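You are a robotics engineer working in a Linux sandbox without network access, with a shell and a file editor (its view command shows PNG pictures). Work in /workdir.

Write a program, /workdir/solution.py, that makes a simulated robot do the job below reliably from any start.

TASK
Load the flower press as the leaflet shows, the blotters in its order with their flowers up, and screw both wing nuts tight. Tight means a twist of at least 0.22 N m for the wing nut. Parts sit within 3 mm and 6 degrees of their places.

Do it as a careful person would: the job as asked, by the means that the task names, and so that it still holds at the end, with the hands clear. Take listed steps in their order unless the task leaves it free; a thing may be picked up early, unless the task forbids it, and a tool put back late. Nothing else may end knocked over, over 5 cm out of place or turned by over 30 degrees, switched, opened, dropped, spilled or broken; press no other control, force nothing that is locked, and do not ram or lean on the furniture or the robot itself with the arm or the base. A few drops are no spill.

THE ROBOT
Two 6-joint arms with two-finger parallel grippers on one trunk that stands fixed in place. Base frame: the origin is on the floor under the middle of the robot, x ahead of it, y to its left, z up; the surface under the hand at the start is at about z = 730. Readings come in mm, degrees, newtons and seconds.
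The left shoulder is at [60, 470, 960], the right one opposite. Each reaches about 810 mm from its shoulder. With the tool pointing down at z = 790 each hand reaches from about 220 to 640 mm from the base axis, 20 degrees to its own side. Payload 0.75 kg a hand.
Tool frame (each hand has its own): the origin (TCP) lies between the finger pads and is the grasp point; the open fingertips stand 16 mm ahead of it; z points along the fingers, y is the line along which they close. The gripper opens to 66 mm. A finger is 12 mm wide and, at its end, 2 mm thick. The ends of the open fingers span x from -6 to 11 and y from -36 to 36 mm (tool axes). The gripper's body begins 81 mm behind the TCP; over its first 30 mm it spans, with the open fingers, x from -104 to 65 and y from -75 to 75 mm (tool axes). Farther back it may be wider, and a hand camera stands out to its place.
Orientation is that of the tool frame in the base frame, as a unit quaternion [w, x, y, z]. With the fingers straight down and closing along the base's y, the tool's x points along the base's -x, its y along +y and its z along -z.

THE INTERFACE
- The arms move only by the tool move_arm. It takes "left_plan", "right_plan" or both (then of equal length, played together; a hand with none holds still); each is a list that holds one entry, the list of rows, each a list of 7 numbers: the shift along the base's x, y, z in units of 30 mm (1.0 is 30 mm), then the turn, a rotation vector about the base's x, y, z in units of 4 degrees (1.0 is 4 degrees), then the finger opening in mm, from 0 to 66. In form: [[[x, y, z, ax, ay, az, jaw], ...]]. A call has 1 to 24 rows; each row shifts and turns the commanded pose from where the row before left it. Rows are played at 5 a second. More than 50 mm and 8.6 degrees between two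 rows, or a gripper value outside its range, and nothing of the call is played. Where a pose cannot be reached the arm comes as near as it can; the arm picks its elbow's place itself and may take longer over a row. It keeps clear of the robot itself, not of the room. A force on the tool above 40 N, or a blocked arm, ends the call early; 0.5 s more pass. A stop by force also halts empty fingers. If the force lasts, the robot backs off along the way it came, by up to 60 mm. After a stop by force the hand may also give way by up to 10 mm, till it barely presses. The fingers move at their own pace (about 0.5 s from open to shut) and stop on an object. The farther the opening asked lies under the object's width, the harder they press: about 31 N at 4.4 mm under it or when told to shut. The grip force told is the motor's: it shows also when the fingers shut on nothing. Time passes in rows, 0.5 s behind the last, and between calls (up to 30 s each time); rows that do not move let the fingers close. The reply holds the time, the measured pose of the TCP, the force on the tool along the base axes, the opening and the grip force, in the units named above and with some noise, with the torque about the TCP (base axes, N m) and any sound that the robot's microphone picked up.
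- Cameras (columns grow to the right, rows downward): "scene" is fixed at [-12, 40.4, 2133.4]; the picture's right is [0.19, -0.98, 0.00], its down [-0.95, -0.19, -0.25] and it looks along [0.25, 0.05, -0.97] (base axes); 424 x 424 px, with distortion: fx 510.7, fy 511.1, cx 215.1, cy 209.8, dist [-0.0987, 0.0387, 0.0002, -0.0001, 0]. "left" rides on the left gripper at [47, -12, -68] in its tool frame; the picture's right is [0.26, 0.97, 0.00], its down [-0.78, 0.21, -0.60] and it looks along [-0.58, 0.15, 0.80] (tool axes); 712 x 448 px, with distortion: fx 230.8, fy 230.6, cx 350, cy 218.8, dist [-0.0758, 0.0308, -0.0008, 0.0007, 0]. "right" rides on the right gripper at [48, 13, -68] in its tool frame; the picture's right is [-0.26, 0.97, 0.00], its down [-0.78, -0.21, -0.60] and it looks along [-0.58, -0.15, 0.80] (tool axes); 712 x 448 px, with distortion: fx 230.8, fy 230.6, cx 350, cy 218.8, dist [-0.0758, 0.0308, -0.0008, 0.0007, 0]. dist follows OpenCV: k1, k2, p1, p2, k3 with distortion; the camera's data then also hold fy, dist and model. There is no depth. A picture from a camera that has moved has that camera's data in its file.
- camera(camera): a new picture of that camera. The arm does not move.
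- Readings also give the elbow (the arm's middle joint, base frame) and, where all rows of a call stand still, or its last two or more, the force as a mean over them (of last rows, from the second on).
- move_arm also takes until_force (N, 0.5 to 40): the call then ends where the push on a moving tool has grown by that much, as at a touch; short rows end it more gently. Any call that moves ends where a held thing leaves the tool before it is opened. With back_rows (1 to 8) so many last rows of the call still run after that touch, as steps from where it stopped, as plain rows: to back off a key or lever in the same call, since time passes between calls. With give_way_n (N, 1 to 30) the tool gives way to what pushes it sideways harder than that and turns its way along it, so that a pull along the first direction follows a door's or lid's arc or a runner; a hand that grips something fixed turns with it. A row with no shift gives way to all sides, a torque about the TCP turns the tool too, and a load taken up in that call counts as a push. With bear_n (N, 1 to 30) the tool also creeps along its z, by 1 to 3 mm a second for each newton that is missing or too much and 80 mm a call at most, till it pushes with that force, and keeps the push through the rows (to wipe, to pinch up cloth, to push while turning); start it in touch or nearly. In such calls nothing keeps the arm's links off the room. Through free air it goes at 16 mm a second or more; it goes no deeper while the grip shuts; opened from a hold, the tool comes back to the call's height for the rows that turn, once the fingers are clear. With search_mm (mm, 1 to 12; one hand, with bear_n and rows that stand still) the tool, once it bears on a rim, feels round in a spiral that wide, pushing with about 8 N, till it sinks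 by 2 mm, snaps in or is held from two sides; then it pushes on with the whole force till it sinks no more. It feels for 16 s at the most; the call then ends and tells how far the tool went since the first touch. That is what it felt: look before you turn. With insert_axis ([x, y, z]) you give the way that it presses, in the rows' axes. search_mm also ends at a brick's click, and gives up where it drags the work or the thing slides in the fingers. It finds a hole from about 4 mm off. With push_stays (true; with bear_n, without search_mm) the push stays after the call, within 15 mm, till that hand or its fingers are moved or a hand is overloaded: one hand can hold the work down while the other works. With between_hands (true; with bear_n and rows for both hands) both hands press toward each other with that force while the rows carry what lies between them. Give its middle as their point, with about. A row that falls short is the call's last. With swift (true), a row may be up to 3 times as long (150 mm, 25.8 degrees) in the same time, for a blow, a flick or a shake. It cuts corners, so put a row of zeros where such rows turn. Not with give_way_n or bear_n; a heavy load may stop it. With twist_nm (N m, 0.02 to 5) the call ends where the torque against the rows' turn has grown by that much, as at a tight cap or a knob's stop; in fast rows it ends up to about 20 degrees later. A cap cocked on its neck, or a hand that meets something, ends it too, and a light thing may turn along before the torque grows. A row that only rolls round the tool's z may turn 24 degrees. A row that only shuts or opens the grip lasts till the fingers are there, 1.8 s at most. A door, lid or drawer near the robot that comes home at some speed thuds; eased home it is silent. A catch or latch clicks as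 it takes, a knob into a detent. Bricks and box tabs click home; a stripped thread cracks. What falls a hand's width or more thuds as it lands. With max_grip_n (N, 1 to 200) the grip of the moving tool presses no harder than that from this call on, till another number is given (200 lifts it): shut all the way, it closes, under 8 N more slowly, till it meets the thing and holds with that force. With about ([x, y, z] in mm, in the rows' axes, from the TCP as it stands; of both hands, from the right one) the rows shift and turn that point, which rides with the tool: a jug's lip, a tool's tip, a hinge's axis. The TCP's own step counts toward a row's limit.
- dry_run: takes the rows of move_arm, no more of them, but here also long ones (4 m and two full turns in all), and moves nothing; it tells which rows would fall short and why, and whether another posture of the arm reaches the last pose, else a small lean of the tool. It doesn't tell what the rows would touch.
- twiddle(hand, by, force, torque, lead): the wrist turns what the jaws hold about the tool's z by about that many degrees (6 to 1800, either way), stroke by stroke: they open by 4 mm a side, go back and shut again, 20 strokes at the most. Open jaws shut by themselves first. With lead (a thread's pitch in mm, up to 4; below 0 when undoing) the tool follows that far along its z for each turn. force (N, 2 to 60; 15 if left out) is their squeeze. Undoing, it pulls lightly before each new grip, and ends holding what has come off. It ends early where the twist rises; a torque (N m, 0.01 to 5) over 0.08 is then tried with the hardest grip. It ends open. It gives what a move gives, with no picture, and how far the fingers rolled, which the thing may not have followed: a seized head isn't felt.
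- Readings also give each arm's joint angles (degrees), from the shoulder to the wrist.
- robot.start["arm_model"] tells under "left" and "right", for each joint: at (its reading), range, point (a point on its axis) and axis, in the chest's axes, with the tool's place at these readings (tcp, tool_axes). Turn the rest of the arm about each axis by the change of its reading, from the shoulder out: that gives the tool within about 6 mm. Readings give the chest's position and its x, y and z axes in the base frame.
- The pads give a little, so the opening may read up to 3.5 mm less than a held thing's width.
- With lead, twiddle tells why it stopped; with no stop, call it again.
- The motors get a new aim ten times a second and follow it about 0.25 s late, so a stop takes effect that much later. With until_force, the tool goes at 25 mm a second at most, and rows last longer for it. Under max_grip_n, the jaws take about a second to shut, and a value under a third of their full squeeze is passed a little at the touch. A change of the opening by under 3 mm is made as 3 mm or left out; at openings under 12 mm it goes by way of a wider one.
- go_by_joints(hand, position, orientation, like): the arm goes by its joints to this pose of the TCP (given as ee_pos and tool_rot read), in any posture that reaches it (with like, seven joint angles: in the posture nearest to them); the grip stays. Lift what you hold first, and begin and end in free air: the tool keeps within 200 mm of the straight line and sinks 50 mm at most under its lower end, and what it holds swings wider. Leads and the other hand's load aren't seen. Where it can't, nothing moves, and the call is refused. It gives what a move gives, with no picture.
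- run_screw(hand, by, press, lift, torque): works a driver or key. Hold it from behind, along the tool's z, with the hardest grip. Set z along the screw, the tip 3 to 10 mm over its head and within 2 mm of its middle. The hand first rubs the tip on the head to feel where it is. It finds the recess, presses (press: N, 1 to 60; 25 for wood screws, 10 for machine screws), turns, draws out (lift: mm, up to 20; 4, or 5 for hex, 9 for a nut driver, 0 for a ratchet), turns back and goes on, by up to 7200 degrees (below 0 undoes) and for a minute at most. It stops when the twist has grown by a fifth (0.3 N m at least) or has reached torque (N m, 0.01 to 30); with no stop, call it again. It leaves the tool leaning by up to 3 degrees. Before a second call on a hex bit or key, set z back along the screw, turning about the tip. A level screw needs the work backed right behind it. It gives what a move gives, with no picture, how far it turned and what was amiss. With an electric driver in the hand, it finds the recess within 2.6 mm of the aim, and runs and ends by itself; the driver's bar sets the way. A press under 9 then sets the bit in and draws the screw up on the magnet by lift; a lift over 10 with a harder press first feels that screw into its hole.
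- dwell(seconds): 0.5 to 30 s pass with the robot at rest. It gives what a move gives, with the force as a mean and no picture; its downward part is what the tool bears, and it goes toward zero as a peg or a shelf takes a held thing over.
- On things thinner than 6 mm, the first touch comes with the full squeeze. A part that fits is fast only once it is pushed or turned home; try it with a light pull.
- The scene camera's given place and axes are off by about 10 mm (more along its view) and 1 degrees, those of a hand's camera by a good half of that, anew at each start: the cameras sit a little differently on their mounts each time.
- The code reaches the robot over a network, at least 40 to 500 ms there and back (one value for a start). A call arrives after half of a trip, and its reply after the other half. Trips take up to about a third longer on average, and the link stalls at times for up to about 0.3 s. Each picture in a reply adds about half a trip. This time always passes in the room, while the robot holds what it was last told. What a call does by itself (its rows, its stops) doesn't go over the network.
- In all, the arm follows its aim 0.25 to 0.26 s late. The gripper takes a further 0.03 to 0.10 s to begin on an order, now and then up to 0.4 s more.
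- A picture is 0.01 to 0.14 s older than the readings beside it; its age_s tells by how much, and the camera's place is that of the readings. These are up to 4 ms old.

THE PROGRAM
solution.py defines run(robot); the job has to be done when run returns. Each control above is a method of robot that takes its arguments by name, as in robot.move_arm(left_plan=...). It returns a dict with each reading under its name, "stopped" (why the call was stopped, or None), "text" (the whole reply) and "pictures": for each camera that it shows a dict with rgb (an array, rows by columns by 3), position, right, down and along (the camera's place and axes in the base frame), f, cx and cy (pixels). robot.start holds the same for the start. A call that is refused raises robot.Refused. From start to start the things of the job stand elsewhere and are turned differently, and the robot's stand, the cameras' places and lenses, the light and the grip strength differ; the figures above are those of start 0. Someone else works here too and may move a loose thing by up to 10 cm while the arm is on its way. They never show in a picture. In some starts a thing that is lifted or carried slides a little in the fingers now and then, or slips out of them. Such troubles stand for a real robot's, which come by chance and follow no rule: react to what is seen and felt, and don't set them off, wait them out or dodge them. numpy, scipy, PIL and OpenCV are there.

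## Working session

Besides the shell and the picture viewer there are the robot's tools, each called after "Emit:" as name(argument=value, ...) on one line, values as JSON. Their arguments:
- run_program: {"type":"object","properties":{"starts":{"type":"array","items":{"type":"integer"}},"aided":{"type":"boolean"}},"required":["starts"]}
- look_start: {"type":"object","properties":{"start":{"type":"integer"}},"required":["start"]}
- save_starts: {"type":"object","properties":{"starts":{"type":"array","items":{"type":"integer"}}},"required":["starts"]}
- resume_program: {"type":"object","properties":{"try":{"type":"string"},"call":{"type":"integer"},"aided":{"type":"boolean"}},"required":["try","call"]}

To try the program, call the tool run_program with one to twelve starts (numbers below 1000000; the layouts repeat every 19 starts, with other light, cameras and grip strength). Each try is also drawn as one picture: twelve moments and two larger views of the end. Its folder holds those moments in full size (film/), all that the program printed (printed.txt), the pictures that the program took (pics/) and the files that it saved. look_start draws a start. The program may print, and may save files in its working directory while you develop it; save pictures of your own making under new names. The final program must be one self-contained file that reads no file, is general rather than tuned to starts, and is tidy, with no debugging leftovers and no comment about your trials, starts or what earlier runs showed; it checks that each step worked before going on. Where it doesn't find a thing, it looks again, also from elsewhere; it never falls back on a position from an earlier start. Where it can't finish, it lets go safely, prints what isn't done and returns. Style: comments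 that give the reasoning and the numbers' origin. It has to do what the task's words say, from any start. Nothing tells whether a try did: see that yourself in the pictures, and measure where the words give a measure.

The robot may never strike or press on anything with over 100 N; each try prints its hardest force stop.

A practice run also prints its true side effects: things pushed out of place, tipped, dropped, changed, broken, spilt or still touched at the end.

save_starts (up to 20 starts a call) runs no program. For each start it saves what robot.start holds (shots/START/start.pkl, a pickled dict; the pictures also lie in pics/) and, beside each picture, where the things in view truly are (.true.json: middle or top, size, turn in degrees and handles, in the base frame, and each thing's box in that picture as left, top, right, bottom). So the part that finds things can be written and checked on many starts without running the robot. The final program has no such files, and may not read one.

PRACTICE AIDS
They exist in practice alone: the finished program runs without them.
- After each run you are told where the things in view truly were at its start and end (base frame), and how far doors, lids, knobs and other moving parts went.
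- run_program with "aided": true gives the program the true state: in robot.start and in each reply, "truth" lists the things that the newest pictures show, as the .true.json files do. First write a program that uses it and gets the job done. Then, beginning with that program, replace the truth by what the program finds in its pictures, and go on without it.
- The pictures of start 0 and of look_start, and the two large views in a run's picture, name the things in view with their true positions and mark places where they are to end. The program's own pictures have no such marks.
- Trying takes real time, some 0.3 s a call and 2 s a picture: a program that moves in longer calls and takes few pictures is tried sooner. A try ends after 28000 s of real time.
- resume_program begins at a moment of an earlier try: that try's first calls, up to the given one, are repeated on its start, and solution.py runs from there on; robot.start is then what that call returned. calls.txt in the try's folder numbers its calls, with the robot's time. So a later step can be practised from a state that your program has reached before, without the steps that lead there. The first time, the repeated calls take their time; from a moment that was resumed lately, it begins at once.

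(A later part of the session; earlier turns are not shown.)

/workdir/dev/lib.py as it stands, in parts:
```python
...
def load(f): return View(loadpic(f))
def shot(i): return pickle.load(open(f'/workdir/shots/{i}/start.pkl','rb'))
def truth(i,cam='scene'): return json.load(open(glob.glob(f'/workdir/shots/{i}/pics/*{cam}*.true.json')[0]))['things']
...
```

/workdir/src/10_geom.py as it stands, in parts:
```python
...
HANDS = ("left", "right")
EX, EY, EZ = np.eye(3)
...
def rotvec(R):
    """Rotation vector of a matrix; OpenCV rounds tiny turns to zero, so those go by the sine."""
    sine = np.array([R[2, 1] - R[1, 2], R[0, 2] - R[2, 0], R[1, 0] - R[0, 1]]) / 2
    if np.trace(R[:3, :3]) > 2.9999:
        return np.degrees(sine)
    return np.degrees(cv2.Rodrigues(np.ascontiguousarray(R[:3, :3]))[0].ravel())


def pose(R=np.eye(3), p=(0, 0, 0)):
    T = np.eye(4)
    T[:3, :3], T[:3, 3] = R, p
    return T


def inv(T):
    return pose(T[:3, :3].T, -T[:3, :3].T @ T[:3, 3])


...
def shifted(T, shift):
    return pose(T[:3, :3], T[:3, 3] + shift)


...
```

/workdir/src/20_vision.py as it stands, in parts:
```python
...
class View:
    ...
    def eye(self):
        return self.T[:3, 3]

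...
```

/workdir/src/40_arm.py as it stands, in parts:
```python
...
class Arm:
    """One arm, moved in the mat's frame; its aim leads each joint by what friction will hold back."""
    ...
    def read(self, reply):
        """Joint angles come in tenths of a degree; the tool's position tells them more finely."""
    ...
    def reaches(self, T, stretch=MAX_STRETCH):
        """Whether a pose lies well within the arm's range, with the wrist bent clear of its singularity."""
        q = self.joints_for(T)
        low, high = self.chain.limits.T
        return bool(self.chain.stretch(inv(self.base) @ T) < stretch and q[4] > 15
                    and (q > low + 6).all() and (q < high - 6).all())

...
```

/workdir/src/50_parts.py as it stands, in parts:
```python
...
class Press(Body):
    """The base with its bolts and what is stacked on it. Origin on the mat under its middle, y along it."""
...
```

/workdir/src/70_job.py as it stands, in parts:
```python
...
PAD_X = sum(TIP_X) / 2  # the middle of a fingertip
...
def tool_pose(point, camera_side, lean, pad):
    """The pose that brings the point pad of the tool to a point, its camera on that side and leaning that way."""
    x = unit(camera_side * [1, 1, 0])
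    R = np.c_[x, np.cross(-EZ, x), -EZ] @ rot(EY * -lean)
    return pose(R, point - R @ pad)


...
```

```bash
cd /workdir; cat src/40_arm.py src/50_parts.py
```

```text
# ---------------------------------------------------------------- moving an arm

OPEN = 66.0
MAX_STRETCH = 588.0  # of 606 mm from shoulder to wrist; a straighter elbow is too soft and too jumpy
SCATTER = np.array([0.07, 0.13, 0.2, 0.12, 0.16, 0.12])  # degrees by which each joint's landing varies


class Trouble(Exception):
    """A step didn't go as planned."""


class Friction:
    """How far each joint trails its aim: by its sag, and by its play in the direction it last moved.

    Both differ from arm to arm, so a small Kalman filter for each joint learns them on the way.
    """

    def __init__(self, chain):
        self.chain = chain
        self.state = np.tile([0.0, 1.0], (6, 1))  # sag in degrees, play as a multiple of the usual
        self.cov = np.tile(np.diag([0.6, 0.3]) ** 2, (6, 1, 1))

    def usual_play(self, q):
        """Degrees; the shoulder's friction grows with its load."""
        wrist = apply(self.chain.forward(q)[0], self.chain.wrist_in_tool) - self.chain.shoulder
        return np.array([0.15, 0.0019 * norm(wrist[:2]), 0.3, 0.17, 0.22, 0.22])

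    def lag(self, q, travel):
        """The lag after this much travel one way. An idle joint's aim stays amid its play, where it sticks."""
        return self.state[:, 0] + self.state[:, 1] * self.usual_play(q) * np.clip(travel / (0.5 * SCATTER), -1, 1)

    def learn(self, before, q, aim, travel):
        """Take in where a move ended; travel is how far each joint was to go since it last reversed."""
        play, distance = self.usual_play(q), norm((q - before)[:5])
        for j in range(6):
            self.cov[j, 0, 0] += 0.06 ** 2 + min(0.03 * distance, 0.4) ** 2  # sag changes with the posture
            slack = aim[j] - q[j] - self.state[j, 0]
            way = travel[j] if abs(travel[j]) > 0.5 else q[j] - before[j]
            if abs(way) < 0.06:  # it stuck, which is news only if it was pulled beyond its play
                if abs(slack) < self.state[j, 1] * play[j]:
                    continue
                way = slack
            row = np.array([1, np.sign(way) * play[j]])
            surprise = aim[j] - q[j] - row @ self.state[j]
            self.cov[j, 0, 0] += max(0, abs(surprise) - 2.5 * SCATTER[j]) ** 2
            gain = self.cov[j] @ row / (row @ self.cov[j] @ row + SCATTER[j] ** 2)
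            self.state[j] += gain * surprise
            self.state[j, 1] = np.clip(self.state[j, 1], 0.4, 1.8)
            self.cov[j] -= np.outer(gain, row @ self.cov[j])


class Arm:
    """One arm, moved in the mat's frame; its aim leads each joint by what friction will hold back."""

    def __init__(self, robot, hand, base):
        start = robot.start
        self.robot, self.hand = robot, hand
        self.side = 1 if hand == "left" else -1
        self.chain = Chain(start, hand)
        self.nominal_mount = inv(self.chain.tool) @ View(start["pictures"][hand]).T
        self.calibration = Calibration(self.chain, base, self.nominal_mount, MOUNT_DOUBT)
        self.base = base  # the calibration's, corrected to agree with the newest picture
        self.command = pose(DOWN, start[f"{hand}_ee_pos"])
        self.friction = Friction(self.chain)
        self.jaw, self.squeeze = OPEN, None
        self.held = None
        self.read(start)

    # ---- where it is

    def read(self, reply):
        """Joint angles come in tenths of a degree; the tool's position tells them more finely."""
        q = np.array(reply[f"{self.hand}_joint angles"], float)[self.chain.used]
        T, jacobian = self.chain.forward(q)
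        J = jacobian[:3]
        self.q = q + J.T @ np.linalg.solve(J @ J.T + 4 * np.eye(3), reply[f"{self.hand}_ee_pos"] - T[:3, 3])
        self.opening = float(reply[f"{self.hand}_opening"])
        self.reply = reply

    def tool_at(self, q):
        return self.base @ self.chain.forward(q + self.calibration.offsets)[0]

    @property
    def tool(self):
        return self.tool_at(self.q)

    @property
    def shoulder(self):
        return apply(self.base, self.chain.shoulder)

    def joints_for(self, T):
        return self.chain.inverse(inv(self.base) @ T) - self.calibration.offsets

    def reaches(self, T, stretch=MAX_STRETCH):
        """Whether a pose lies well within the arm's range, with the wrist bent clear of its singularity."""
        q = self.joints_for(T)
        low, high = self.chain.limits.T
        return bool(self.chain.stretch(inv(self.base) @ T) < stretch and q[4] > 15
                    and (q > low + 6).all() and (q < high - 6).all())

    # ---- moving

    def send(self, rows, **options):
        """Play rows. Returns why they ended early, or None."""
        for k in range(0, len(rows), 24):
            plan = [[float(value) for value in row] for row in rows[k:k + 24]]
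            reply = self.robot.move_arm(**{f"{self.hand}_plan": [plan]}, **options)
            self.read(reply)
            self.jaw = plan[-1][6]
            why = reply["stopped"] or ("out of reach" if "out of reach" in reply["text"] else None)
            if why:  # the robot then starts afresh from where the arm is
                self.command = self.chain.forward(self.q)[0]
                return why
        return None

    def follow(self, path, jaw=None, free=True):
        """Take the joints along a path, a row for each point; free tells that nothing will hold them up."""
        before = last = self.q
        rows, travel = [], np.zeros(6)
        for q in path:
            travel = np.where(travel * (q - last) >= 0, travel, 0) + q - last
            aim, last = q + self.friction.lag(q, travel), q
            target = self.chain.forward(aim)[0]
            step, self.command = gap(target, self.command), target
            pieces = int(max(norm(step[:3]) / 48, norm(step[3:]) / 8.4)) + 1  # a row may go 50 mm and 8.6 degrees
            rows += [[*(step[:3] / 30 / pieces), *(step[3:] / 4 / pieces), self.jaw if jaw is None else jaw]] * pieces
        why = self.send(rows)
        if why:
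            raise Trouble(f"the {self.hand} arm was stopped: {why}")
        if free:
            self.friction.learn(before, self.q, aim, travel)

    def move(self, *goals, speed=40, jaw=None, free=True):
        """Move straight to each pose in turn, easing in and out, at up to speed mm a row."""
        path = [self.q]
        for goal in goals:
            q, here = path[-1], self.tool_at(path[-1])
            shift, turn = goal[:3, 3] - here[:3, 3], self.joints_for(goal) - q
            stages = [self.tool_at(q + s * turn) for s in np.linspace(0, 1, 5)]
            angle = sum(norm(gap(a, b)[3:]) for a, b in zip(stages, stages[1:]))
            count = int(1.5 * max(norm(shift) / speed, angle / 8)) + 2
            s = np.arange(1, count + 1) / count
            # Turning as the joints would keeps the wrist's roll within its range.
            path += [self.joints_for(pose(self.tool_at(q + k * turn)[:3, :3], here[:3, 3] + k * shift))
                     for k in s * s * (3 - 2 * s)]
        self.follow(path[1:], jaw, free)

    def settle(self, goal, tolerance, at=None, tries=8, free=True):
        """Correct from the readings till the tool is within a tolerance (mm and degrees, six values).

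        The tolerance holds at the point at, which rides with the tool. Every move lands about
        0.5 mm off at random, so a fine tolerance takes a few tries. Returns the miss in tolerances.
        """
        scale = lever(np.zeros(3) if at is None else at - goal[:3, 3]) / np.array(tolerance)[:, None]
        for attempt in range(tries + 1):
            error = scale @ gap(goal, self.tool)
            if norm(error) < 1 or attempt == tries:
                return norm(error)
            jacobian = scale @ both_axes(self.base) @ self.chain.forward(self.q + self.calibration.offsets)[1]
            turn = np.linalg.solve(jacobian.T @ jacobian + np.eye(6), jacobian.T @ error)
            self.follow([self.q + k * turn for k in ((0.5, 0.85, 1) if norm(turn) > 0.8 else (1,))], free=free)

    def grip(self, jaw, squeeze=None):
        """Open or shut the fingers, pressing with no more than squeeze newtons."""
        options = {} if squeeze in (None, self.squeeze) else {"max_grip_n": squeeze}
        self.squeeze = squeeze or self.squeeze
        self.send([[0, 0, 0, 0, 0, 0, jaw]], **options)

    # ---- looking

    def snapshot(self):
        return self.robot.camera(camera=self.hand)["pictures"][self.hand]

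    def look(self, picture=None):
        """A picture, located on the mat if its grid shows; that also corrects the arm's idea of itself."""
        view, calibration = View(picture or self.snapshot()), self.calibration
        q = self.chain.inverse(view.T @ inv(self.nominal_mount))
        view.T, jacobian = calibration.camera(q)
        view.cov = jacobian @ calibration.cov @ jacobian.T + UNMODELLED
        tool = view.T @ inv(calibration.mount)
        for side in (-1, 1):
            view.add_screen(apply(tool, finger_outline(side, self.opening, 80)))
        if self.held:
            self.held.T = tool @ self.held.in_hand
            view.add_screen(self.held.corners(), self.held)
        information = lock_on_mat(view)
        view.locked = information is not None
        if view.locked:
            calibration.add(q, view.T, information)
        self.base = view.T @ inv(self.chain.forward(q + calibration.offsets)[0] @ calibration.mount)
        if picture is None:
            self.q = q
        if self.held:
            self.held.T = self.tool @ self.held.in_hand
        return view

    def calibrate(self, pictures):
        """Start the calibration from pictures of the mat taken with open, empty fingers."""
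        mount = measure_mount(pictures, self.opening, self.nominal_mount)
        self.calibration = Calibration(self.chain, self.calibration.base, *mount)
        views = [self.look(picture) for picture in pictures]
        views = [view if view.locked else self.look(picture) for view, picture in zip(views, pictures)]
        self.base = self.calibration.base
        return [view for view in views if view.locked]

    def viewpoint(self, target, distance, yaw=0.0):
        """A pose with the target in the clear upper part of the picture, as upright as the reach allows."""
        away = unit((target - self.shoulder) * [1, 1, 0])
        sight = rot(EY * -12) @ EZ  # in the tool's frame; the fingertips hide what lies beyond 30 degrees
        for lean in range(0, 61, 3):
            R = rot(np.cross(away, EZ) * lean) @ rot(EZ * yaw) @ DOWN
            T = pose(R, target - R @ (self.calibration.mount[:3, 3] + distance * sight))
            if self.reaches(T, MAX_STRETCH - 15):
                return T
        return None


# ---------------------------------------------------------------- the parts
# Their sizes were measured in the hand cameras' pictures.

SHEET_HALF = np.array([26.0, 90.0])
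THICKNESS = {"card": 4.0, "white": 3.4, "pink": 3.4, "blue": 3.4, "board": 12.0}
BOLT_Y = 76.0  # bolts and holes lie this far from the middle; 6 mm bolts in 8 mm holes
BOLT_TOP = 70.0
BASE_HALF = np.array([39.8, 104.7])
BASE_LOW, BASE_TOP = 4.0, 16.0  # it stands on feet
SHEET_RISER = 10.0


class Sheet(Body):
    """A card, a blotter or the top board. Origin in the middle of its top, y along it."""

    def __init__(self, kind, T):
        super().__init__(T, spread([4, 4, 4], [1, 1, 3]))
        self.kind, self.thick = kind, THICKNESS[kind]
        self.backdrop = "solid"  # the kind of its edges: against the mat, or against anything

    def edges(self, eye):
        return box_outline(self.backdrop, SHEET_HALF, -self.thick, 0, eye, 4)

    def corners(self):
        return apply(self.T, box_corners(SHEET_HALF, -self.thick, 0))

    def holes(self):
        """The lower ends of its two holes."""
        return apply(self.T, [[0, -BOLT_Y, -self.thick], [0, BOLT_Y, -self.thick]])


class Press(Body):
    """The base with its bolts and what is stacked on it. Origin on the mat under its middle, y along it."""

    def __init__(self, T):
        super().__init__(T, spread([4, 4, 0.05], [0.03, 0.03, 3]))
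        self.top = BASE_TOP

    def edges(self, eye):
        return box_outline("solid", BASE_HALF, BASE_LOW, BASE_TOP - 0.6, eye, 4)  # its top edges are rounded

    def stack(self):
        return apply(self.T, box_corners(SHEET_HALF, BASE_TOP, self.top))

    def bolt(self, end, height=BOLT_TOP):
        return apply(self.T, [0, end * BOLT_Y, height])


def sheet_kind(colour_at):
    """Which sheet shows at a place; colour_at gives the colours at points of the sheet's frame."""
    along = np.arange(-44, 45, 2.0)[:, None] * EY
    margin = np.vstack([colour_at(along + x * EX) for x in (-22, 22)])  # bare of flowers and print
    red, green, blue = np.median(margin, 0)
    if greenness(np.array([red, green, blue])) > 0.12:
        return None
    if blue > 1.1 * red:
        return "blue"
    if blue < 0.7 * red and blue < 0.83 * green:
        # Wood and card are alike in colour, but the top board has a dark sprig printed along its middle.
        middle = np.array([colour_at(along + x * EX)[:, 0] for x in range(-6, 7, 2)]).min(0)
        return "board" if (middle < 0.8 * margin[:, 0].reshape(2, -1).min(0)).mean() > 0.35 else "card"
    return "pink" if red > 1.09 * green else "white"


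class Overview:
    """The mat from above at a millimetre a pixel, each spot from the picture that shows it best."""

    HALF = MAT_HALF + [70, 60]

    def __init__(self, views, height=SHEET_RISER):
        self.views = views
        self.points = level_grid(self.HALF, 1, height)
        coarse = self.points[::4, ::4]
        quality = [np.full(coarse.shape[:2], 1e-9)]
        for view in views:
            sight = view.eye - coarse
            free = cv2.erode(view.shows(coarse).astype(np.uint8), np.ones((3, 3)))
            quality.append(free * sight[..., 2] / np.linalg.norm(sight, axis=-1) ** 3)
        source = np.argmax(quality, 0).repeat(4, 0).repeat(4, 1)[:len(self.points), :self.points.shape[1]]
        self.rgb = np.zeros(self.points.shape, np.float32)
        for number, view in enumerate(views, 1):
            self.rgb[source == number] = view.sample(view.project(self.points[source == number]))
        self.on_mat = (abs(self.points[..., :2]) < MAT_HALF - 7).all(-1) & (source > 0)

    def colour_at(self, points):
        index = np.clip(np.round(points[..., :2] + self.HALF), 0, 2 * self.HALF).astype(int)
        return self.rgb[index[..., 0], index[..., 1]]

    def blobs(self, mask, thinnest):
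        """Rectangles round the patches of a mask: (pose with y along the long side, width, length, pixels)."""
        kernel = cv2.getStructuringElement(cv2.MORPH_ELLIPSE, (thinnest, thinnest))
        filled = mask.astype(np.uint8)
        for contour in cv2.findContours(filled, cv2.RETR_LIST, cv2.CHAIN_APPROX_SIMPLE)[0]:
            if cv2.contourArea(contour) < 300:  # the bolt holes
                cv2.fillPoly(filled, [contour], 1)
        count, labels = cv2.connectedComponents(cv2.morphologyEx(filled, cv2.MORPH_OPEN, kernel))
        for label in range(1, count):
            patch = labels == label
            middle, size, angle = cv2.minAreaRect(self.points[patch][:, :2].astype(np.float32))
            angle = wrap(angle + (90 if size[0] > size[1] else 0), 180)
            yield pose(rot(EZ * angle), [*middle, 0]), min(size), max(size), patch

    def boards(self, width, length):
        """Poses of the patches on the mat that have about this size; a thick thing's sides add to it."""
        mask = (greenness(self.rgb) < 0.12) & (self.rgb.max(-1) > 45) & self.on_mat
        return [T for T, w, l, _ in self.blobs(mask, 31) if -6 < w - width < 16 and -10 < l - length < 20]

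    def sheets(self):
        found = []
        for T in self.boards(*2 * SHEET_HALF):
            kind = sheet_kind(lambda points: self.colour_at(apply(T, points)))
            if kind:
                found.append(Sheet(kind, shifted(T, (SHEET_RISER + THICKNESS[kind]) * EZ)))
        return found

    def press(self):
        found = self.boards(*2 * BASE_HALF)
        return Press(found[0]) if found else None
```

```bash
cd /workdir; cat src/70_job.py dev/harness.py dev/lib.py dev/exp5.py
```

```text
# ---------------------------------------------------------------- the job

PAD_X = sum(TIP_X) / 2  # the middle of a fingertip
TRAVEL_Z = 130.0  # a TCP this high takes fingers and load over the bolts


def tool_pose(point, camera_side, lean, pad):
    """The pose that brings the point pad of the tool to a point, its camera on that side and leaning that way."""
    x = unit(camera_side * [1, 1, 0])
    R = np.c_[x, np.cross(-EZ, x), -EZ] @ rot(EY * -lean)
    return pose(R, point - R @ pad)


def raised(T, height):
    return pose(T[:3, :3], [T[0, 3], T[1, 3], height])


def refit(view, body, reaches, cov):
    """Fit a body to a picture whose pose stays as it is."""
    known, view.cov, body.cov = view.cov, FIXED, cov
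    fit([view], [body], reaches)
    view.cov = known


class Job:
    def __init__(self, robot):
        self.robot = robot
        mat = find_mat(View(robot.start["pictures"]["scene"]))
        self.arms = [Arm(robot, hand, inv(mat)) for hand in HANDS]
        self.press = None
        self.sheets = []

    # ---- getting about and looking round

    def park(self, arm):
        """Up and out to its own end of the mat, clear of the other arm."""
        goal = arm.viewpoint(np.array([-40.0, arm.side * 330, 0]), 270, -90 * arm.side)
        if norm(gap(goal, arm.tool)[:3]) > 40:
            self.travel(arm, goal)

    def travel(self, arm, goal, height=TRAVEL_Z):
        """Go over everything on the mat to a pose."""
        here = arm.tool
        stops = [raised(T, height) for T in (here, goal) if T[2, 3] < height - 8]
        arm.move(*stops, goal)

    def work_with(self, arm):
        for other in self.arms:
            if other is not arm:
                self.park(other)

    def survey_pictures(self, arm):
        """Pictures of this arm's half of the mat. The turned one also tells the wrist's errors apart."""
        pictures = []
        for x, y, distance, yaw in ((-110, 200, 330, 0), (80, 200, 300, 0), (0, 280, 260, -90)):
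            self.travel(arm, arm.viewpoint(np.array([x, y * arm.side, 0.0]), distance, yaw * arm.side))
            pictures.append(arm.snapshot())
        return pictures

    def begin(self):
        views = []
        for arm in sorted(self.arms, key=lambda arm: arm.side * arm.tool[1, 3]):  # the one nearer the middle first
            views += arm.calibrate(self.survey_pictures(arm) + [self.robot.start["pictures"][arm.hand]])
        self.take_stock(views)

    def take_stock(self, views):
        overview = Overview(views)
        self.press = overview.press()
        fit(views, [self.press], (8, 4, 2))
        self.sheets = overview.sheets()
        for sheet in self.sheets:
            fit([view for view in views if view.shows(sheet.place)], [sheet], (8, 4, 2))
        self.overview = overview

    def look(self, arm):
        view = arm.look()
        if self.press.top > BASE_TOP:
            view.add_screen(self.press.stack())
        return view

    def see_press(self, view):
        refit(view, self.press, (10, 5, 2), spread([3, 3, 0.05], [0.03, 0.03, 2]))
        note("press", self.press.place, "%.2f" % heading(self.press.T[:3, 0]), self.press.seen, self.press.expected, view.locked, GRID.seen)
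        if self.press.seen < 15 or self.press.share < 0.5:
            raise Trouble("the press isn't where it was")

    # ---- sheets

    def sheet_on_press(self, sheet, height):
        """The sheet's pose over the press with its underside at a height, lying the way round that it does."""
        flip = 0 if sheet.T[:3, 1] @ self.press.T[:3, 1] > 0 else 180
        return self.press.T @ pose(rot(EZ * flip), [0, 0, height + sheet.thick])

    def plan_sheet(self, sheet):
        """The arm, and its tool's pose in the sheet's frame, that reach both the sheet and the press.

        The grip lies off the middle towards the camera, which then sees both ends. A far press
        takes a grip nearer the end and a tool that leans.
        """
        pad = np.array([PAD_X, 0, TIP_Z - min(sheet.thick / 2 + 3.5, 7)])
        stations = [sheet.T, shifted(sheet.T, 100 * EZ)] + [self.sheet_on_press(sheet, z) for z in (BASE_TOP, 100)]
        options = [(lean + 0.5 * offset + 0.01 * norm(sheet.place - arm.shoulder), arm,
                    tool_pose(np.array([0, end * offset, -sheet.thick / 2]), end * EY, lean, pad))
                   for arm in self.arms for end in (-1, 1) for offset in (40, 55, 70) for lean in range(0, 41, 4)
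                   if end * sheet.T[:3, 1] @ (arm.shoulder - self.press.place) > 0]
        for _, arm, grip in sorted(options, key=lambda option: option[0]):
            if all(arm.reaches(T @ grip, MAX_STRETCH - 12) for T in stations):
                return arm, grip
        raise Trouble(f"the {sheet.kind} is out of reach")

    def pick_sheet(self, sheet):
        arm, grip = self.plan_sheet(sheet)
        note("grip", sheet.kind, arm.hand, grip[:3, 3], "%.0f" % angle_between(grip[:3, 2], -EZ))
        self.work_with(arm)
        self.travel(arm, shifted(sheet.T @ grip, 70 * EZ))
        for height, reaches in ((22, (12, 6, 3, 2)), (0, (6, 3, 2))):
            view = self.look(arm)
            refit(view, sheet, reaches, spread([4, 4, 3], [0.3, 0.5, 3]))
            note("sheet", sheet.place, rotvec(sheet.T), sheet.seen, sheet.expected, view.locked, GRID.seen)
            if sheet.share < 0.6:
                raise Trouble(f"the {sheet.kind} isn't where it was")
            goal = shifted(sheet.T @ grip, height * EZ)
            arm.move(goal, speed=20)
            arm.settle(goal, (1.2, 3, 2.5 if height else 1.2, 1, 1, 0.7))
        note("at grip", gap(arm.tool, goal))
        arm.grip(0, 31 if sheet.kind == "board" else 15)
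        note("opening", arm.opening, arm.reply[arm.hand + "_grip_force"])
        if abs(arm.opening - 2 * SHEET_HALF[0]) > 5:
            raise Trouble(f"the fingers missed the {sheet.kind}")
        arm.held, sheet.in_hand = sheet, inv(arm.tool) @ sheet.T
        sheet.in_hand[1, 3] = 0
        arm.move(shifted(arm.tool, (BOLT_TOP + 20 - sheet.place[2] + sheet.thick) * EZ), speed=25)
        self.see_held(arm, self.look(arm))
        return arm

    def see_held(self, arm, view, reaches=(14, 8, 4, 2)):
        """Measure how the held part sits; between the pads it can slide and pivot, but hardly more."""
        part, tool = arm.held, arm.tool
        to_part = lever(part.place - tool[:3, 3]) @ both_axes(tool)
        before = part.in_hand
        refit(view, part, reaches, to_part @ spread([3, 0.6, 2], [0.7, 3, 0.7]) @ to_part.T)
        part.in_hand = inv(tool) @ part.T
        note("held", gap(inv(part.in_hand), inv(before)), part.seen, part.expected, view.locked, GRID.seen)
        if part.share < 0.4:
            raise Trouble("the load isn't in the fingers")

    def place_sheet(self, arm, sheet):
        def tool_for(height):
            return self.sheet_on_press(sheet, height) @ inv(sheet.in_hand)

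        def misses():
            sheet.T = arm.tool @ sheet.in_hand
            holes = apply(inv(self.press.T), sheet.holes())
            return holes - np.sign(holes[:, 1:2]) * BOLT_Y * EY - BOLT_TOP * EZ

        arm.move(shifted(tool_for(BOLT_TOP + 22), -85 * self.press.T[:3, 0] * np.sign(self.press.T[0, 0])))
        view = self.look(arm)
        self.see_held(arm, view)
        self.see_press(view)
        sheet.backdrop = "any"
        arm.move(tool_for(BOLT_TOP + 16), tool_for(BOLT_TOP + 7), speed=25)
        self.see_held(arm, self.look(arm), (6, 3, 2))
        tolerance = (0.7, 0.7, 1.5, 0.7, 1, 0.4)
        arm.settle(tool_for(BOLT_TOP + 4), tolerance, self.press.bolt(0))
        note("hover", misses().ravel())
        for attempt in range(10):
            arm.move(tool_for(BOLT_TOP - 4), speed=4, free=False)
            note("by readings", misses().ravel())
            self.see_held(arm, self.look(arm), (6, 3, 2))
            note("down", misses().ravel())
            if (misses()[:, 2] < -1.5).all():
                break
        else:
            raise Trouble(f"the {sheet.kind} doesn't go over the bolts")
        tips = TIP_Z - sheet.in_hand[2, 3] 
        lowest = min(apply(tool_for(0), [[x, 0, TIP_Z + 1] for x in TIP_X])[:, 2].min(), 0)
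        goal = tool_for(self.press.top - lowest + 1)
        arm.move(goal, speed=8, free=False)
        note("bottom", misses().ravel(), gap(arm.tool, goal))
        self.see_held(arm, self.look(arm), (6, 3, 2))
        note("bottom", misses().ravel())
        arm.grip(OPEN)
        arm.held = None
        self.press.top += sheet.thick
        arm.move(shifted(arm.tool, (TRAVEL_Z - arm.tool[2, 3]) * EZ), speed=25)
        view = self.look(arm)
        self.see_press(view)
        sheet.T = self.sheet_on_press(sheet, self.press.top - sheet.thick)
        note("on top:", sheet_kind(lambda points: view.sample(view.project(apply(sheet.T, points)))))

    def load(self, kind):
        sheet = min((sheet for sheet in self.sheets if sheet.kind == kind), key=lambda sheet: -sheet.place[1] + sheet.place[0])
        self.sheets.remove(sheet)
        self.place_sheet(self.pick_sheet(sheet), sheet)




# ======== dev harness (not part of the final program)
import pickle as _pk, time as _tm, traceback as _tb, io as _io
np.set_printoptions(suppress=True,linewidth=200,precision=2)
class Proxy:
    def __init__(s,robot,n=0):
        s.r=robot;s.start=robot.start;s.Refused=robot.Refused;s.log=[];s.n=n;s.truth=robot.start.get('truth');s.t=0
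    def __getattr__(s,name):
        if name.startswith('__'): raise AttributeError(name)
        f=getattr(s.r,name)
        def call(**k):
            r=f(**k);s.n+=1
            if isinstance(r,dict):
                s.t=r.get('time',s.t)
                if r.get('truth'): s.truth=r['truth']
                s.log.append((name,k,{a:({c:{x:y for x,y in p.items() if x!='rgb'} for c,p in b.items()} if a=='pictures' else b) for a,b in r.items()}))
                extra=[l for l in r.get('text','').split('\n') if l and not l.startswith(('left_','right_','time:','chest')) and 'joints allow' not in l]
                if extra and name!='camera' and name!='dry_run': print('  [%d %s] %s'%(s.n,name,' | '.join(extra)[:400]))
            else: s.log.append((name,k,r))
            return r
        return call
    def save(s):
        _pk.dump(dict(start={k:v for k,v in s.start.items()},log=s.log),open('log.pkl','wb'))
class _P(_pk.Pickler):
    def persistent_id(s,o):
        if isinstance(o,Proxy): return 'robot'
        if isinstance(o,type) and globals().get(o.__name__) is o: return 'cls:'+o.__name__
        for n in ('RIM','GRID'):
            if o is globals()[n]: return 'cls:'+n
def dump_state(o,fn):
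    with open(fn,'wb') as f: _P(f).dump(o)
def load_state(fn,robot):
    class U(_pk.Unpickler):
        def persistent_load(s,p): return robot if p=='robot' else globals()[p[4:]]
    return U(open(fn,'rb')).load()
_OUT=[None,None]
def note(*a):
    if _OUT[0] is None: return print(*a)
    print('%d'%_OUT[1].n,*a,file=_OUT[0],flush=True)
def dev_run(robot,steps,resume=None):
    """steps: list of (name, fn(job)); resume: (state file, index of first step)"""
    import sys
    robot=Proxy(robot);_OUT[:]=[open('out.txt','w'),robot];so=sys.stdout;sys.stdout=_OUT[0];first=0;msg='done'
    try:
        if resume:
            job=load_state(resume,robot);first=job._next;robot.n=job._n
        else: job=Job(robot)
        for i,(name,fn) in list(enumerate(steps))[first:]:
            note('=====',name,'t=%.0f'%robot.t);fn(job);job._next=i+1;job._n=robot.n
            ov=job.__dict__.pop('overview',None);dump_state(job,'s%02d_%s.pkl'%(i,name));job.overview=ov
            note('saved after',name)
    except Exception as e:
        _tb.print_exc(file=_OUT[0]);msg='%s: %r'%(name if 'name' in dir() else '',e)
    robot.save();sys.stdout=so;print(msg)
import sys,json,glob,pickle,time,os
for _f in sorted(glob.glob('/workdir/src/*.py')): exec(compile(open(_f).read(),_f,'exec'))
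np.set_printoptions(suppress=True,linewidth=200,precision=2)
def loadpic(f):
    p=json.load(open(f.replace('.png','.json')));p['rgb']=cv2.imread(f)[:,:,::-1].copy();return p
def load(f): return View(loadpic(f))
def shot(i): return pickle.load(open(f'/workdir/shots/{i}/start.pkl','rb'))
def truth(i,cam='scene'): return json.load(open(glob.glob(f'/workdir/shots/{i}/pics/*{cam}*.true.json')[0]))['things']
def draw(view,bodies,scale=2,reach=3):
    im=cv2.resize((255*np.clip(view.rgb[:,:,::-1]/255.,0,1)**.8).astype(np.uint8),None,fx=scale,fy=scale,interpolation=cv2.INTER_CUBIC)
    def dot(u,c): cv2.circle(im,tuple(((u+.5)*scale-.5).round().astype(int).tolist()),1,c,-1)
    for b in bodies:
        E=b.edges(apply(inv(b.T),view.eye))
        if not E: continue
        P=apply(b.T,np.vstack([e[1] for e in E]));P=P[view.shows(P,b)]
        for u in view.project(P): dot(u,(0,0,255))
        (pts,px,n),_=match_edges(view,b,reach)
        if len(pts):
            e=abs(((view.project(apply(b.T,pts))-px)*n).sum(1))
            for u in view.project(apply(b.T,pts))[e<1]: dot(u,(255,255,0))
    return im
def crop(v,P,w=22,N=330,marks=None):
    c=v.T[:3,3];z=unit(P-c);x=unit(np.cross(z,EZ));y=np.cross(z,x)
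    g=(np.arange(N)+.5)/N*2*w-w
    W=P+x*g[None,:,None]+y*g[:,None,None]
    im=cv2.remap(np.clip(v.rgb[:,:,::-1],0,255).astype(np.uint8),v.project(W).astype(np.float32),None,cv2.INTER_CUBIC)
    if marks is not None:
        for m in marks:
            d=m-c;d=d/(d@z)*norm(P-c);cv2.circle(im,(int((d@x+w)/2/w*N),int((d@y+w)/2/w*N)),1,(0,0,255),-1)
    return im
def sheet(ims,cols,fn):
    ims=list(ims)
    while len(ims)%cols: ims.append(np.zeros_like(ims[0]))
    cv2.imwrite(fn,np.vstack([np.hstack(ims[r:r+cols]) for r in range(0,len(ims),cols)]))
exec(open('/workdir/dev/harness.py').read())
class Replay:
    """Plays back a logged try; tolerant of a different number of moves between pictures."""
    class Refused(Exception): pass
    def __init__(s,d,at=0):
        D=pickle.load(open(d+'/log.pkl','rb'));s.start=D['start'];s.log=D['log'];s.i=at;s.last=s.start;s.n=at
        s.files=[f for f in sorted(glob.glob(d+'/pics/*.png')) if not os.path.basename(f).startswith('000_')]
        cams=[i for i,e in enumerate(s.log) if e[0]=='camera'];s.files=dict(zip(cams,s.files[-len(cams):] if cams else []))
    def picture(s,i):
        c=s.log[i][1]['camera'];p=dict(s.log[i][2]['pictures'][c]);p['rgb']=cv2.imread(s.files[i])[:,:,::-1].copy();return p
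    def camera(s,camera):
        while s.log[s.i][0]!='camera': s.i+=1
        assert s.log[s.i][1]['camera']==camera,(s.i,camera);s.i+=1;s.n=s.i
        return {'pictures':{camera:s.picture(s.i-1)}}
    def __getattr__(s,name):
        if name.startswith('__'): raise AttributeError(name)
        def call(**k):
            if s.i<len(s.log) and s.log[s.i][0]!='camera': s.last=s.log[s.i][2];s.i+=1;s.n=s.i
            return s.last
        return call
def looks(d,arms=None,R=None,first=0):
    """yield (call number, arm, view) for each hand picture of a try, calibrating as the program does"""
    R=R or Replay(d)
    if arms is None: arms=load_state(d+'/s00_begin.pkl',R).arms
    arms={a.hand:a for a in arms}
    for i,(name,k,r) in enumerate(R.log):
        if name!='camera':
            if isinstance(r,dict) and 'left_opening' in r:
                for a in arms.values(): a.read(r)
        elif k['camera'] in arms and i>=first:
            a=arms[k['camera']];yield i+1,a,R.picture(i)
def run(robot):
    steps=[('begin',Job.begin)]+[(k,lambda j,k=k:j.load(k)) for k in 'card white card pink card blue card board'.split()]
    dev_run(robot,steps)
```

```bash
cd /workdir; ls runs runs/010_start1 runs/010_start1/pics; cat runs/010_start1/out.txt | cut -c1-200; cat shots/0/pics/*scene*.true.json | head -c 5000
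```

```text
runs:
002_start1
003_start1
004_start1
005_start11
005_start2
006_start0
006_start11
006_start17
006_start6
007_start0
008_start0
009_start0
010_start1
010_start17

runs/010_start1:
calls.txt
film
film.png
log.pkl
out.txt
pics
printed.txt
s00_begin.pkl
s01_card.pkl
solution.py

runs/010_start1/pics:
000_left.json
000_left.png
000_right.json
000_right.png
000_scene.json
000_scene.png
002_left.json
002_left.png
005_left.json
005_left.png
008_left.json
008_left.png
010_right.json
010_right.png
013_right.json
013_right.png
016_right.json
016_right.png
020_left.json
020_left.png
023_left.json
023_left.png
028_left.json
028_left.png
030_left.json
030_left.png
033_left.json
033_left.png
037_left.json
037_left.png
040_left.json
040_left.png
043_left.json
043_left.png
047_right.json
047_right.png
053_right.json
053_right.png
059_right.json
059_right.png
062_right.json
062_right.png
064_right.json
064_right.png
072_right.json
072_right.png
075_right.json
075_right.png
077_right.json
077_right.png
080_right.json
080_right.png
082_right.json
082_right.png
084_right.json
084_right.png
087_right.json
087_right.png
089_right.json
089_right.png
091_right.json
091_right.png
094_right.json
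094_right.png
0 ===== begin t=0
12 saved after begin
12 ===== card t=25
12 grip card left [ 0.  36.9  7.5] 0
15 sheet [-124.82  280.05   13.97] [-0.13 -1.92 -0.05] 111 112 True 163
17 sheet [-124.62  279.77   13.5 ] [-0.24 -1.41  0.01] 109 112 False 96
18 at grip [ 0.48  0.49 -0.57  0.16 -0.01  0.33]
19 opening 51.3 12.9
21 held [ 0.11 -0.18 -0.6   0.   -0.86 -0.21] 74 100 False 77
23 held [-0.17  0.34  0.62 -2.66 -0.17 -0.01] 55 100 True 95
23 press [21.    0.24  0.08] 0.05 43 56 True 95
25 held [-0.24 -0.07 -0.36 -0.25 -0.28  0.07] 99 101 True 129
27 hover [-0.69  0.01  3.75 -0.09  0.01  4.46]
28 by readings [ 0.8  -1.09 -4.1   0.14 -1.09 -5.17]
29 held [-0.02 -0.09 -0.02  0.21 -0.03  0.01] 99 101 True 121
29 down [ 0.29 -1.68 -4.35 -0.34 -1.68 -5.8 ]
30 bottom [  0.01  -0.86 -45.29   0.22  -0.87 -46.73] [ 0.13 -0.77  0.99 -0.54 -0.19 -0.08]
31 held [ 0.29  0.31  0.52  0.25  0.28 -0.07] 71 100 True 105
31 bottom [ -0.6   -1.79 -45.46  -0.55  -1.8  -47.2 ]
34 press [19.96 -0.43  0.12] 0.24 114 132 True 193
34 on top: card
34 saved after card
34 ===== white t=62
34 grip white right [  0.   -37.59   8.29] 4
37 sheet [ -41.58 -279.94   13.19] [0.02 0.34 0.02] 112 112 True 312
42 sheet [ -41.56 -279.91   13.18] [0.05 0.18 0.01] 112 112 True 235
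44 at grip [-0.26 -0.12 -0.23 -0.13 -0.11 -0.08]
45 opening 51.3 12.9
47 held [ 0.21 -0.68  0.31 -0.25 -0.15  0.07] 65 88 True 208
49 held [-0.05  0.03 -0.15  0.06 -0.02 -0.03] 63 82 True 118
49 press [20.93 -1.01  0.12] 0.22 44 58 True 118
51 held [-0.05 -0.11  0.09  0.   -0.01 -0.01] 92 93 True 142
56 hover [-0.27  0.39  3.56 -0.16  0.39  3.16]
57 by readings [ 1.13  1.33 -0.67  1.06  1.33  0.32]
58 held [-0.02 -0.06 -0.07  0.34 -0.18  0.04] 92 92 True 139
58 down [ 1.51  0.51 -0.23  1.69  0.51  0.05]
59 by readings [ 1.4   1.76 -0.31  1.51  1.75  0.65]
60 held [-0.01  0.01 -0.09  0.34 -0.03  0.01] 92 92 True 134
60 down [ 1.71  0.83 -0.13  1.9   0.83  0.14]
61 by readings [ 1.84  2.19 -0.27  2.11  2.19  0.99]
62 held [ 0.02 -0.2   0.03  0.42  0.09 -0.01] 92 92 True 138
62 down [ 2.16  1.6  -0.17  2.23  1.6   0.02]
63 by readings [ 2.02  2.62 -0.63  2.04  2.6   1.26]
64 held [ 0.02 -0.24 -0.03  0.71  0.18  0.03] 92 92 True 137
64 down [ 2.37  2.05 -0.15  2.39  2.05  0.04]
65 by readings [ 1.96  3.04 -0.84  1.84  3.02  1.17]
66 held [ 0.01 -0.19 -0.02  0.75  0.06  0.01] 91 92 True 132
66 down [ 2.4   2.16 -0.15  2.39  2.16 -0.02]
67 by readings [ 1.9   2.96 -0.35  1.81  2.96  0.76]
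68 held [-0.04 -0.24 -0.03  0.5  -0.21  0.  ] 91 92 True 134
68 down [ 2.34  2.31 -0.12  2.25  2.31 -0.05]
69 by readings [ 1.64  2.37 -0.05  0.79  2.35  2.05]
70 held [-0.02 -0.01  0.01  0.16 -0.04 -0.01] 91 92 True 130
70 down [ 2.01  1.42 -0.07  1.21  1.41  1.77]
71 by readings [1.43 1.94 0.03 0.92 1.93 1.76]
72 held [ 0.    0.04  0.01  0.07  0.01 -0.  ] 91 92 True 131
72 down [ 1.93  1.25 -0.14  1.59  1.24  1.61]
73 by readings [ 1.4   1.87 -0.07  1.13  1.86  1.43]
74 held [ 0.01 -0.01 -0.03  0.21  0.02 -0.  ] 91 92 True 134
74 down [ 1.88  1.25 -0.11  1.58  1.25  1.11]
75 by readings [ 0.95  1.83 -0.13  0.18  1.82  0.55]
76 held [-0.01  0.28 -0.03  0.37 -0.06  0.02] 91 92 True 133
76 down [ 1.43  0.65 -0.14  0.88  0.65 -0.31]
Traceback (most recent call last):
  File "solution.py", line 1174, in dev_run
    note('=====',name,'t=%.0f'%robot.t);fn(job);job._next=i+1;job._n=robot.n
                                        ~~^^^^^
  File "solution.py", line 1181, in <lambda>
    steps=[('begin',Job.begin)]+[(k,lambda j,k=k:j.load(k)) for k in 'card white card pink card blue card board'.split()]
                                                 ~~~~~~^^^
  File "solution.py", line 1122, in load
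    self.place_sheet(self.pick_sheet(sheet), sheet)
    ~~~~~~~~~~~~~~~~^^^^^^^^^^^^^^^^^^^^^^^^^^^^^^^
  File "solution.py", line 1102, in place_sheet
    raise Trouble(f"the {sheet.kind} doesn't go over the bolts")
<run_path>.Trouble: the white doesn't go over the bolts
{"time_s": 0.0, "things": [{"name": "corrugated card", "centre": [255.0, 360.0, 751.0], "size": [180.0, 52.0, 4.0], "yaw": -90.0, "tilt": 0, "foot_top_z": [749.0, 753.0], "box": [76, 206, 143, 237]}, {"name": "white blotter", "centre": [339.0, -200.0, 751.0], "size": [180.0, 52.0, 4.0], "yaw": -90.0, "tilt": 0, "foot_top_z": [749.0, 752.0], "box": [281, 219, 323, 241]}, {"name": "corrugated card", "centre": [421.0, 360.0, 751.0], "size": [180.0, 52.0, 4.0], "yaw": -90.0, "tilt": 0, "foot_top_z": [749.0, 753.0], "box": [90, 152, 156, 180]}, {"name": "pink blotter", "centre": [505.0, -200.0, 751.0], "size": [180.0, 52.0, 4.0], "yaw": -90.0, "tilt": 0, "foot_top_z": [749.0, 752.0], "box": [290, 160, 354, 188]}, {"name": "corrugated card", "centre": [256.0, -200.0, 751.0], "size": [180.0, 52.0, 4.0], "yaw": -90.0, "tilt": 0, "foot_top_z": [749.0, 753.0], "box": [276, 243, 344, 275]}, {"name": "blue blotter", "centre": [338.0, 360.0, 751.0], "size": [180.0, 52.0, 4.0], "yaw": -90.0, "tilt": 0, "foot_top_z": [749.0, 752.0], "box": [83, 179, 149, 208]}, {"name": "corrugated card", "centre": [504.0, 360.0, 751.0], "size": [180.0, 52.0, 4.0], "yaw": -90.0, "tilt": 0, "foot_top_z": [749.0, 753.0], "box": [98, 125, 162, 153]}, {"name": "press top board", "centre": [422.0, -200.0, 755.0], "size": [180.0, 52.0, 12.0], "yaw": -90.0, "tilt": 0, "foot_top_z": [749.0, 761.0], "box": [306, 189, 352, 217]}, {"name": "washer", "centre": [275.0, 195.0, 748.0], "size": [22.0, 22.0, 3.0], "yaw": -90.0, "tilt": 0, "foot_top_z":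 [747.0, 750.0], "box": [165, 222, 173, 230]}, {"name": "washer", "centre": [275.0, -35.0, 748.0], "size": [22.0, 22.0, 3.0], "yaw": -90.0, "tilt": 0, "foot_top_z": [747.0, 750.0], "box": [247, 237, 256, 245]}, {"name": "wing nut", "centre": [323.0, 68.0, 746.0], "size": [36.0, 14.0, 20.0], "yaw": -44.0, "tilt": 90, "foot_top_z": [739.0, 753.0], "box": [213, 214, 224, 224]}, {"name": "wing nut", "centre": [389.0, 223.0, 746.0], "size": [36.0, 14.0, 20.0], "yaw": -169.0, "tilt": 90, "foot_top_z": [739.0, 753.0], "box": [164, 179, 171, 192]}, {"name": "press base", "centre": [400.0, 80.0, 774.0], "size": [210.0, 80.0, 70.0], "yaw": -90.0, "tilt": 0, "foot_top_z": [739.0, 809.0], "box": [179, 170, 256, 211]}, {"name": "green craft board", "centre": [380.0, 80.0, 739.0], "size": [820.0, 340.0, 19.0], "yaw": -90.0, "tilt": 0, "foot_top_z": [730.0, 749.0], "box": [61, 121, 366, 285]}]}
```

View /workdir/start0/pics/000_right.png

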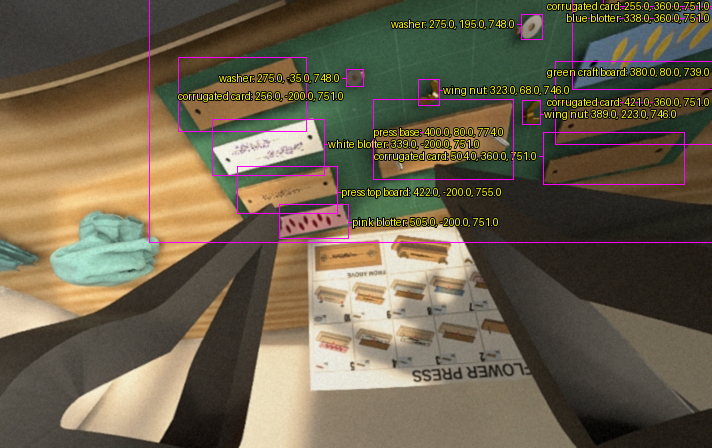

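```bash
cd /workdir; cat > tmp/t20.py <<'E'
exec(open('/workdir/dev/lib.py').read())
class R: pass
for i in (0,1,2,11,17,18):
    r=R();r.start=shot(i);th=truth(i)
    mat=[t for t in th if 'craft' in t['name']][0]['centre'];M=pose(np.eye(3),[mat[0],mat[1],739])
    arms=[Arm(r,h,inv(M)) for h in HANDS]
    press=Press(pose(np.eye(3),[20,0,0]))
    print('L',i,mat)
    for x in (-124.5,-41.5,41.5,124.5):
      for y in (280,-280):
        T=pose(np.eye(3),[x,y,14]);out=[]
        for arm in arms:
          for hi in (0,1):
            best=None
            for off in (78,):
              for lean in range(0,50,2):
                end=arm.side
                g=tool_pose(np.array([0,end*off,-2]),end*EY*(-1 if hi else 1),lean*(-1 if hi else 1),np.array([PAD_X,0,9.5]))
                st=[T,shifted(T,90*EZ),pose(np.eye(3),[20,0,20]),pose(np.eye(3),[20,0,95])]
                if all(arm.reaches(S@g,582) for S in st): best=lean;break
            out.append(best)
        print('  ',x,y,out)
for i in range(0,19,3):
    r=R();r.start=shot(i)
    a=Arm(r,'left',np.eye(4));print(a.nominal_mount[:3,3],rotvec(a.nominal_mount))
D=pickle.load(open('runs/010_start1/log.pkl','rb'))
print([ (k,list(r.keys())) for n,k,r in D['log'] if n=='camera'][0])
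print(D['log'][0][2]['text'])
E
python3 tmp/t20.py
```

```text
L 0 [380.0, 80.0, 739.0]
   -124.5 280 [0, 0, None, None]
   -124.5 -280 [16, 14, 4, 2]
   -41.5 280 [0, 0, None, None]
   -41.5 -280 [26, 24, 4, 2]
   41.5 280 [0, 0, None, None]
   41.5 -280 [None, None, 4, 2]
   124.5 280 [0, 0, None, None]
   124.5 -280 [None, None, 4, 2]
L 1 [380.0, 30.0, 739.0]
   -124.5 280 [0, 0, None, None]
   -124.5 -280 [30, 28, 0, 0]
   -41.5 280 [0, 0, None, None]
   -41.5 -280 [None, None, 0, 0]
   41.5 280 [0, 0, None, None]
   41.5 -280 [None, None, 0, 0]
   124.5 280 [0, 0, None, None]
   124.5 -280 [None, None, 0, 0]
L 2 [430.0, 30.0, 739.0]
   -124.5 280 [0, 0, None, None]
   -124.5 -280 [40, 38, 2, 0]
   -41.5 280 [0, 0, None, None]
   -41.5 -280 [None, None, 2, 0]
   41.5 280 [0, 0, None, None]
   41.5 -280 [None, None, 2, 0]
   124.5 280 [0, 0, None, None]
   124.5 -280 [None, None, 2, 0]
L 11 [480.0, 80.0, 739.0]
   -124.5 280 [0, 0, None, None]
   -124.5 -280 [30, 28, 28, 28]
   -41.5 280 [0, 0, None, None]
   -41.5 -280 [None, None, 28, 28]
   41.5 280 [0, 0, None, None]
   41.5 -280 [None, None, 28, 28]
   124.5 280 [0, 0, None, None]
   124.5 -280 [None, None, 28, 28]
L 17 [430.0, 130.0, 739.0]
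   -124.5 280 [0, 0, None, None]
   -124.5 -280 [8, 6, 28, 26]
   -41.5 280 [0, 0, None, None]
   -41.5 -280 [20, 20, 28, 26]
   41.5 280 [0, 0, None, None]
   41.5 -280 [None, None, 28, 26]
   124.5 280 [0, 0, None, None]
   124.5 -280 [None, None, 28, 26]
L 18 [380.0, 130.0, 739.0]
   -124.5 280 [0, 0, None, None]
   -124.5 -280 [2, 0, 18, 16]
   -41.5 280 [0, 0, None, None]
   -41.5 -280 [12, 10, 18, 16]
   41.5 280 [0, 0, None, None]
   41.5 -280 [28, 26, 18, 16]
   124.5 280 [0, 0, None, None]
   124.5 -280 [None, None, 18, 16]
[ 47.1  -12.27 -68.24] [-31.21 -23.95  72.6 ]
[ 48.17 -12.34 -68.24] [-31.17 -24.03  72.42]
[ 47.89 -13.33 -68.33] [-31.24 -24.02  72.39]
[ 48.09 -13.09 -68.14] [-31.19 -23.93  72.51]
[ 46.41 -12.56 -65.66] [-31.2  -23.99  72.42]
[ 48.08 -12.64 -67.89] [-31.12 -24.02  72.37]
[ 47.68 -12.93 -68.11] [-31.23 -24.01  72.38]
({'camera': 'left'}, ['stopped', 'text', 'taken', 'pictures'])
time: 3.8
left_ee_pos: [258.2, 292.9, 996.6]
left_tool_rot: [-0.004, 0.0, 1.0, 0.004]
left_contact_force: [3.4, -3.0, 1.1]
left_ft_torque: [0.05, 0.1, 0.0]
left_opening: 65.9
left_grip_force: 0.0
left_joint angles: [41.8, -15.7, 0.0, 118.9, 0.0, 77.5, 41.7]
left_elbow: [41.9, 486.0, 1265.0]
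right_ee_pos: [339.6, -91.7, 978.4]
right_tool_rot: [-0.005, -0.003, 1.0, -0.007]
right_contact_force: [-1.4, -0.8, -0.9]
right_ft_torque: [0.04, -0.05, 0.0]
right_opening: 65.9
right_grip_force: 0.1
right_joint angles: [53.5, 23.8, 0.0, 72.4, 0.0, 84.8, 53.2]
right_elbow: [163.9, -329.1, 1210.0]
left joints allow a turn about the tool's z of: [210.0, -130.0]
chest position: [-0.1, 0.1, 960.0]
chest axes: [[1.0, 0.0, 0.0], [0.0, 1.0, 0.0], [0.0, 0.0, 1.0]]
```

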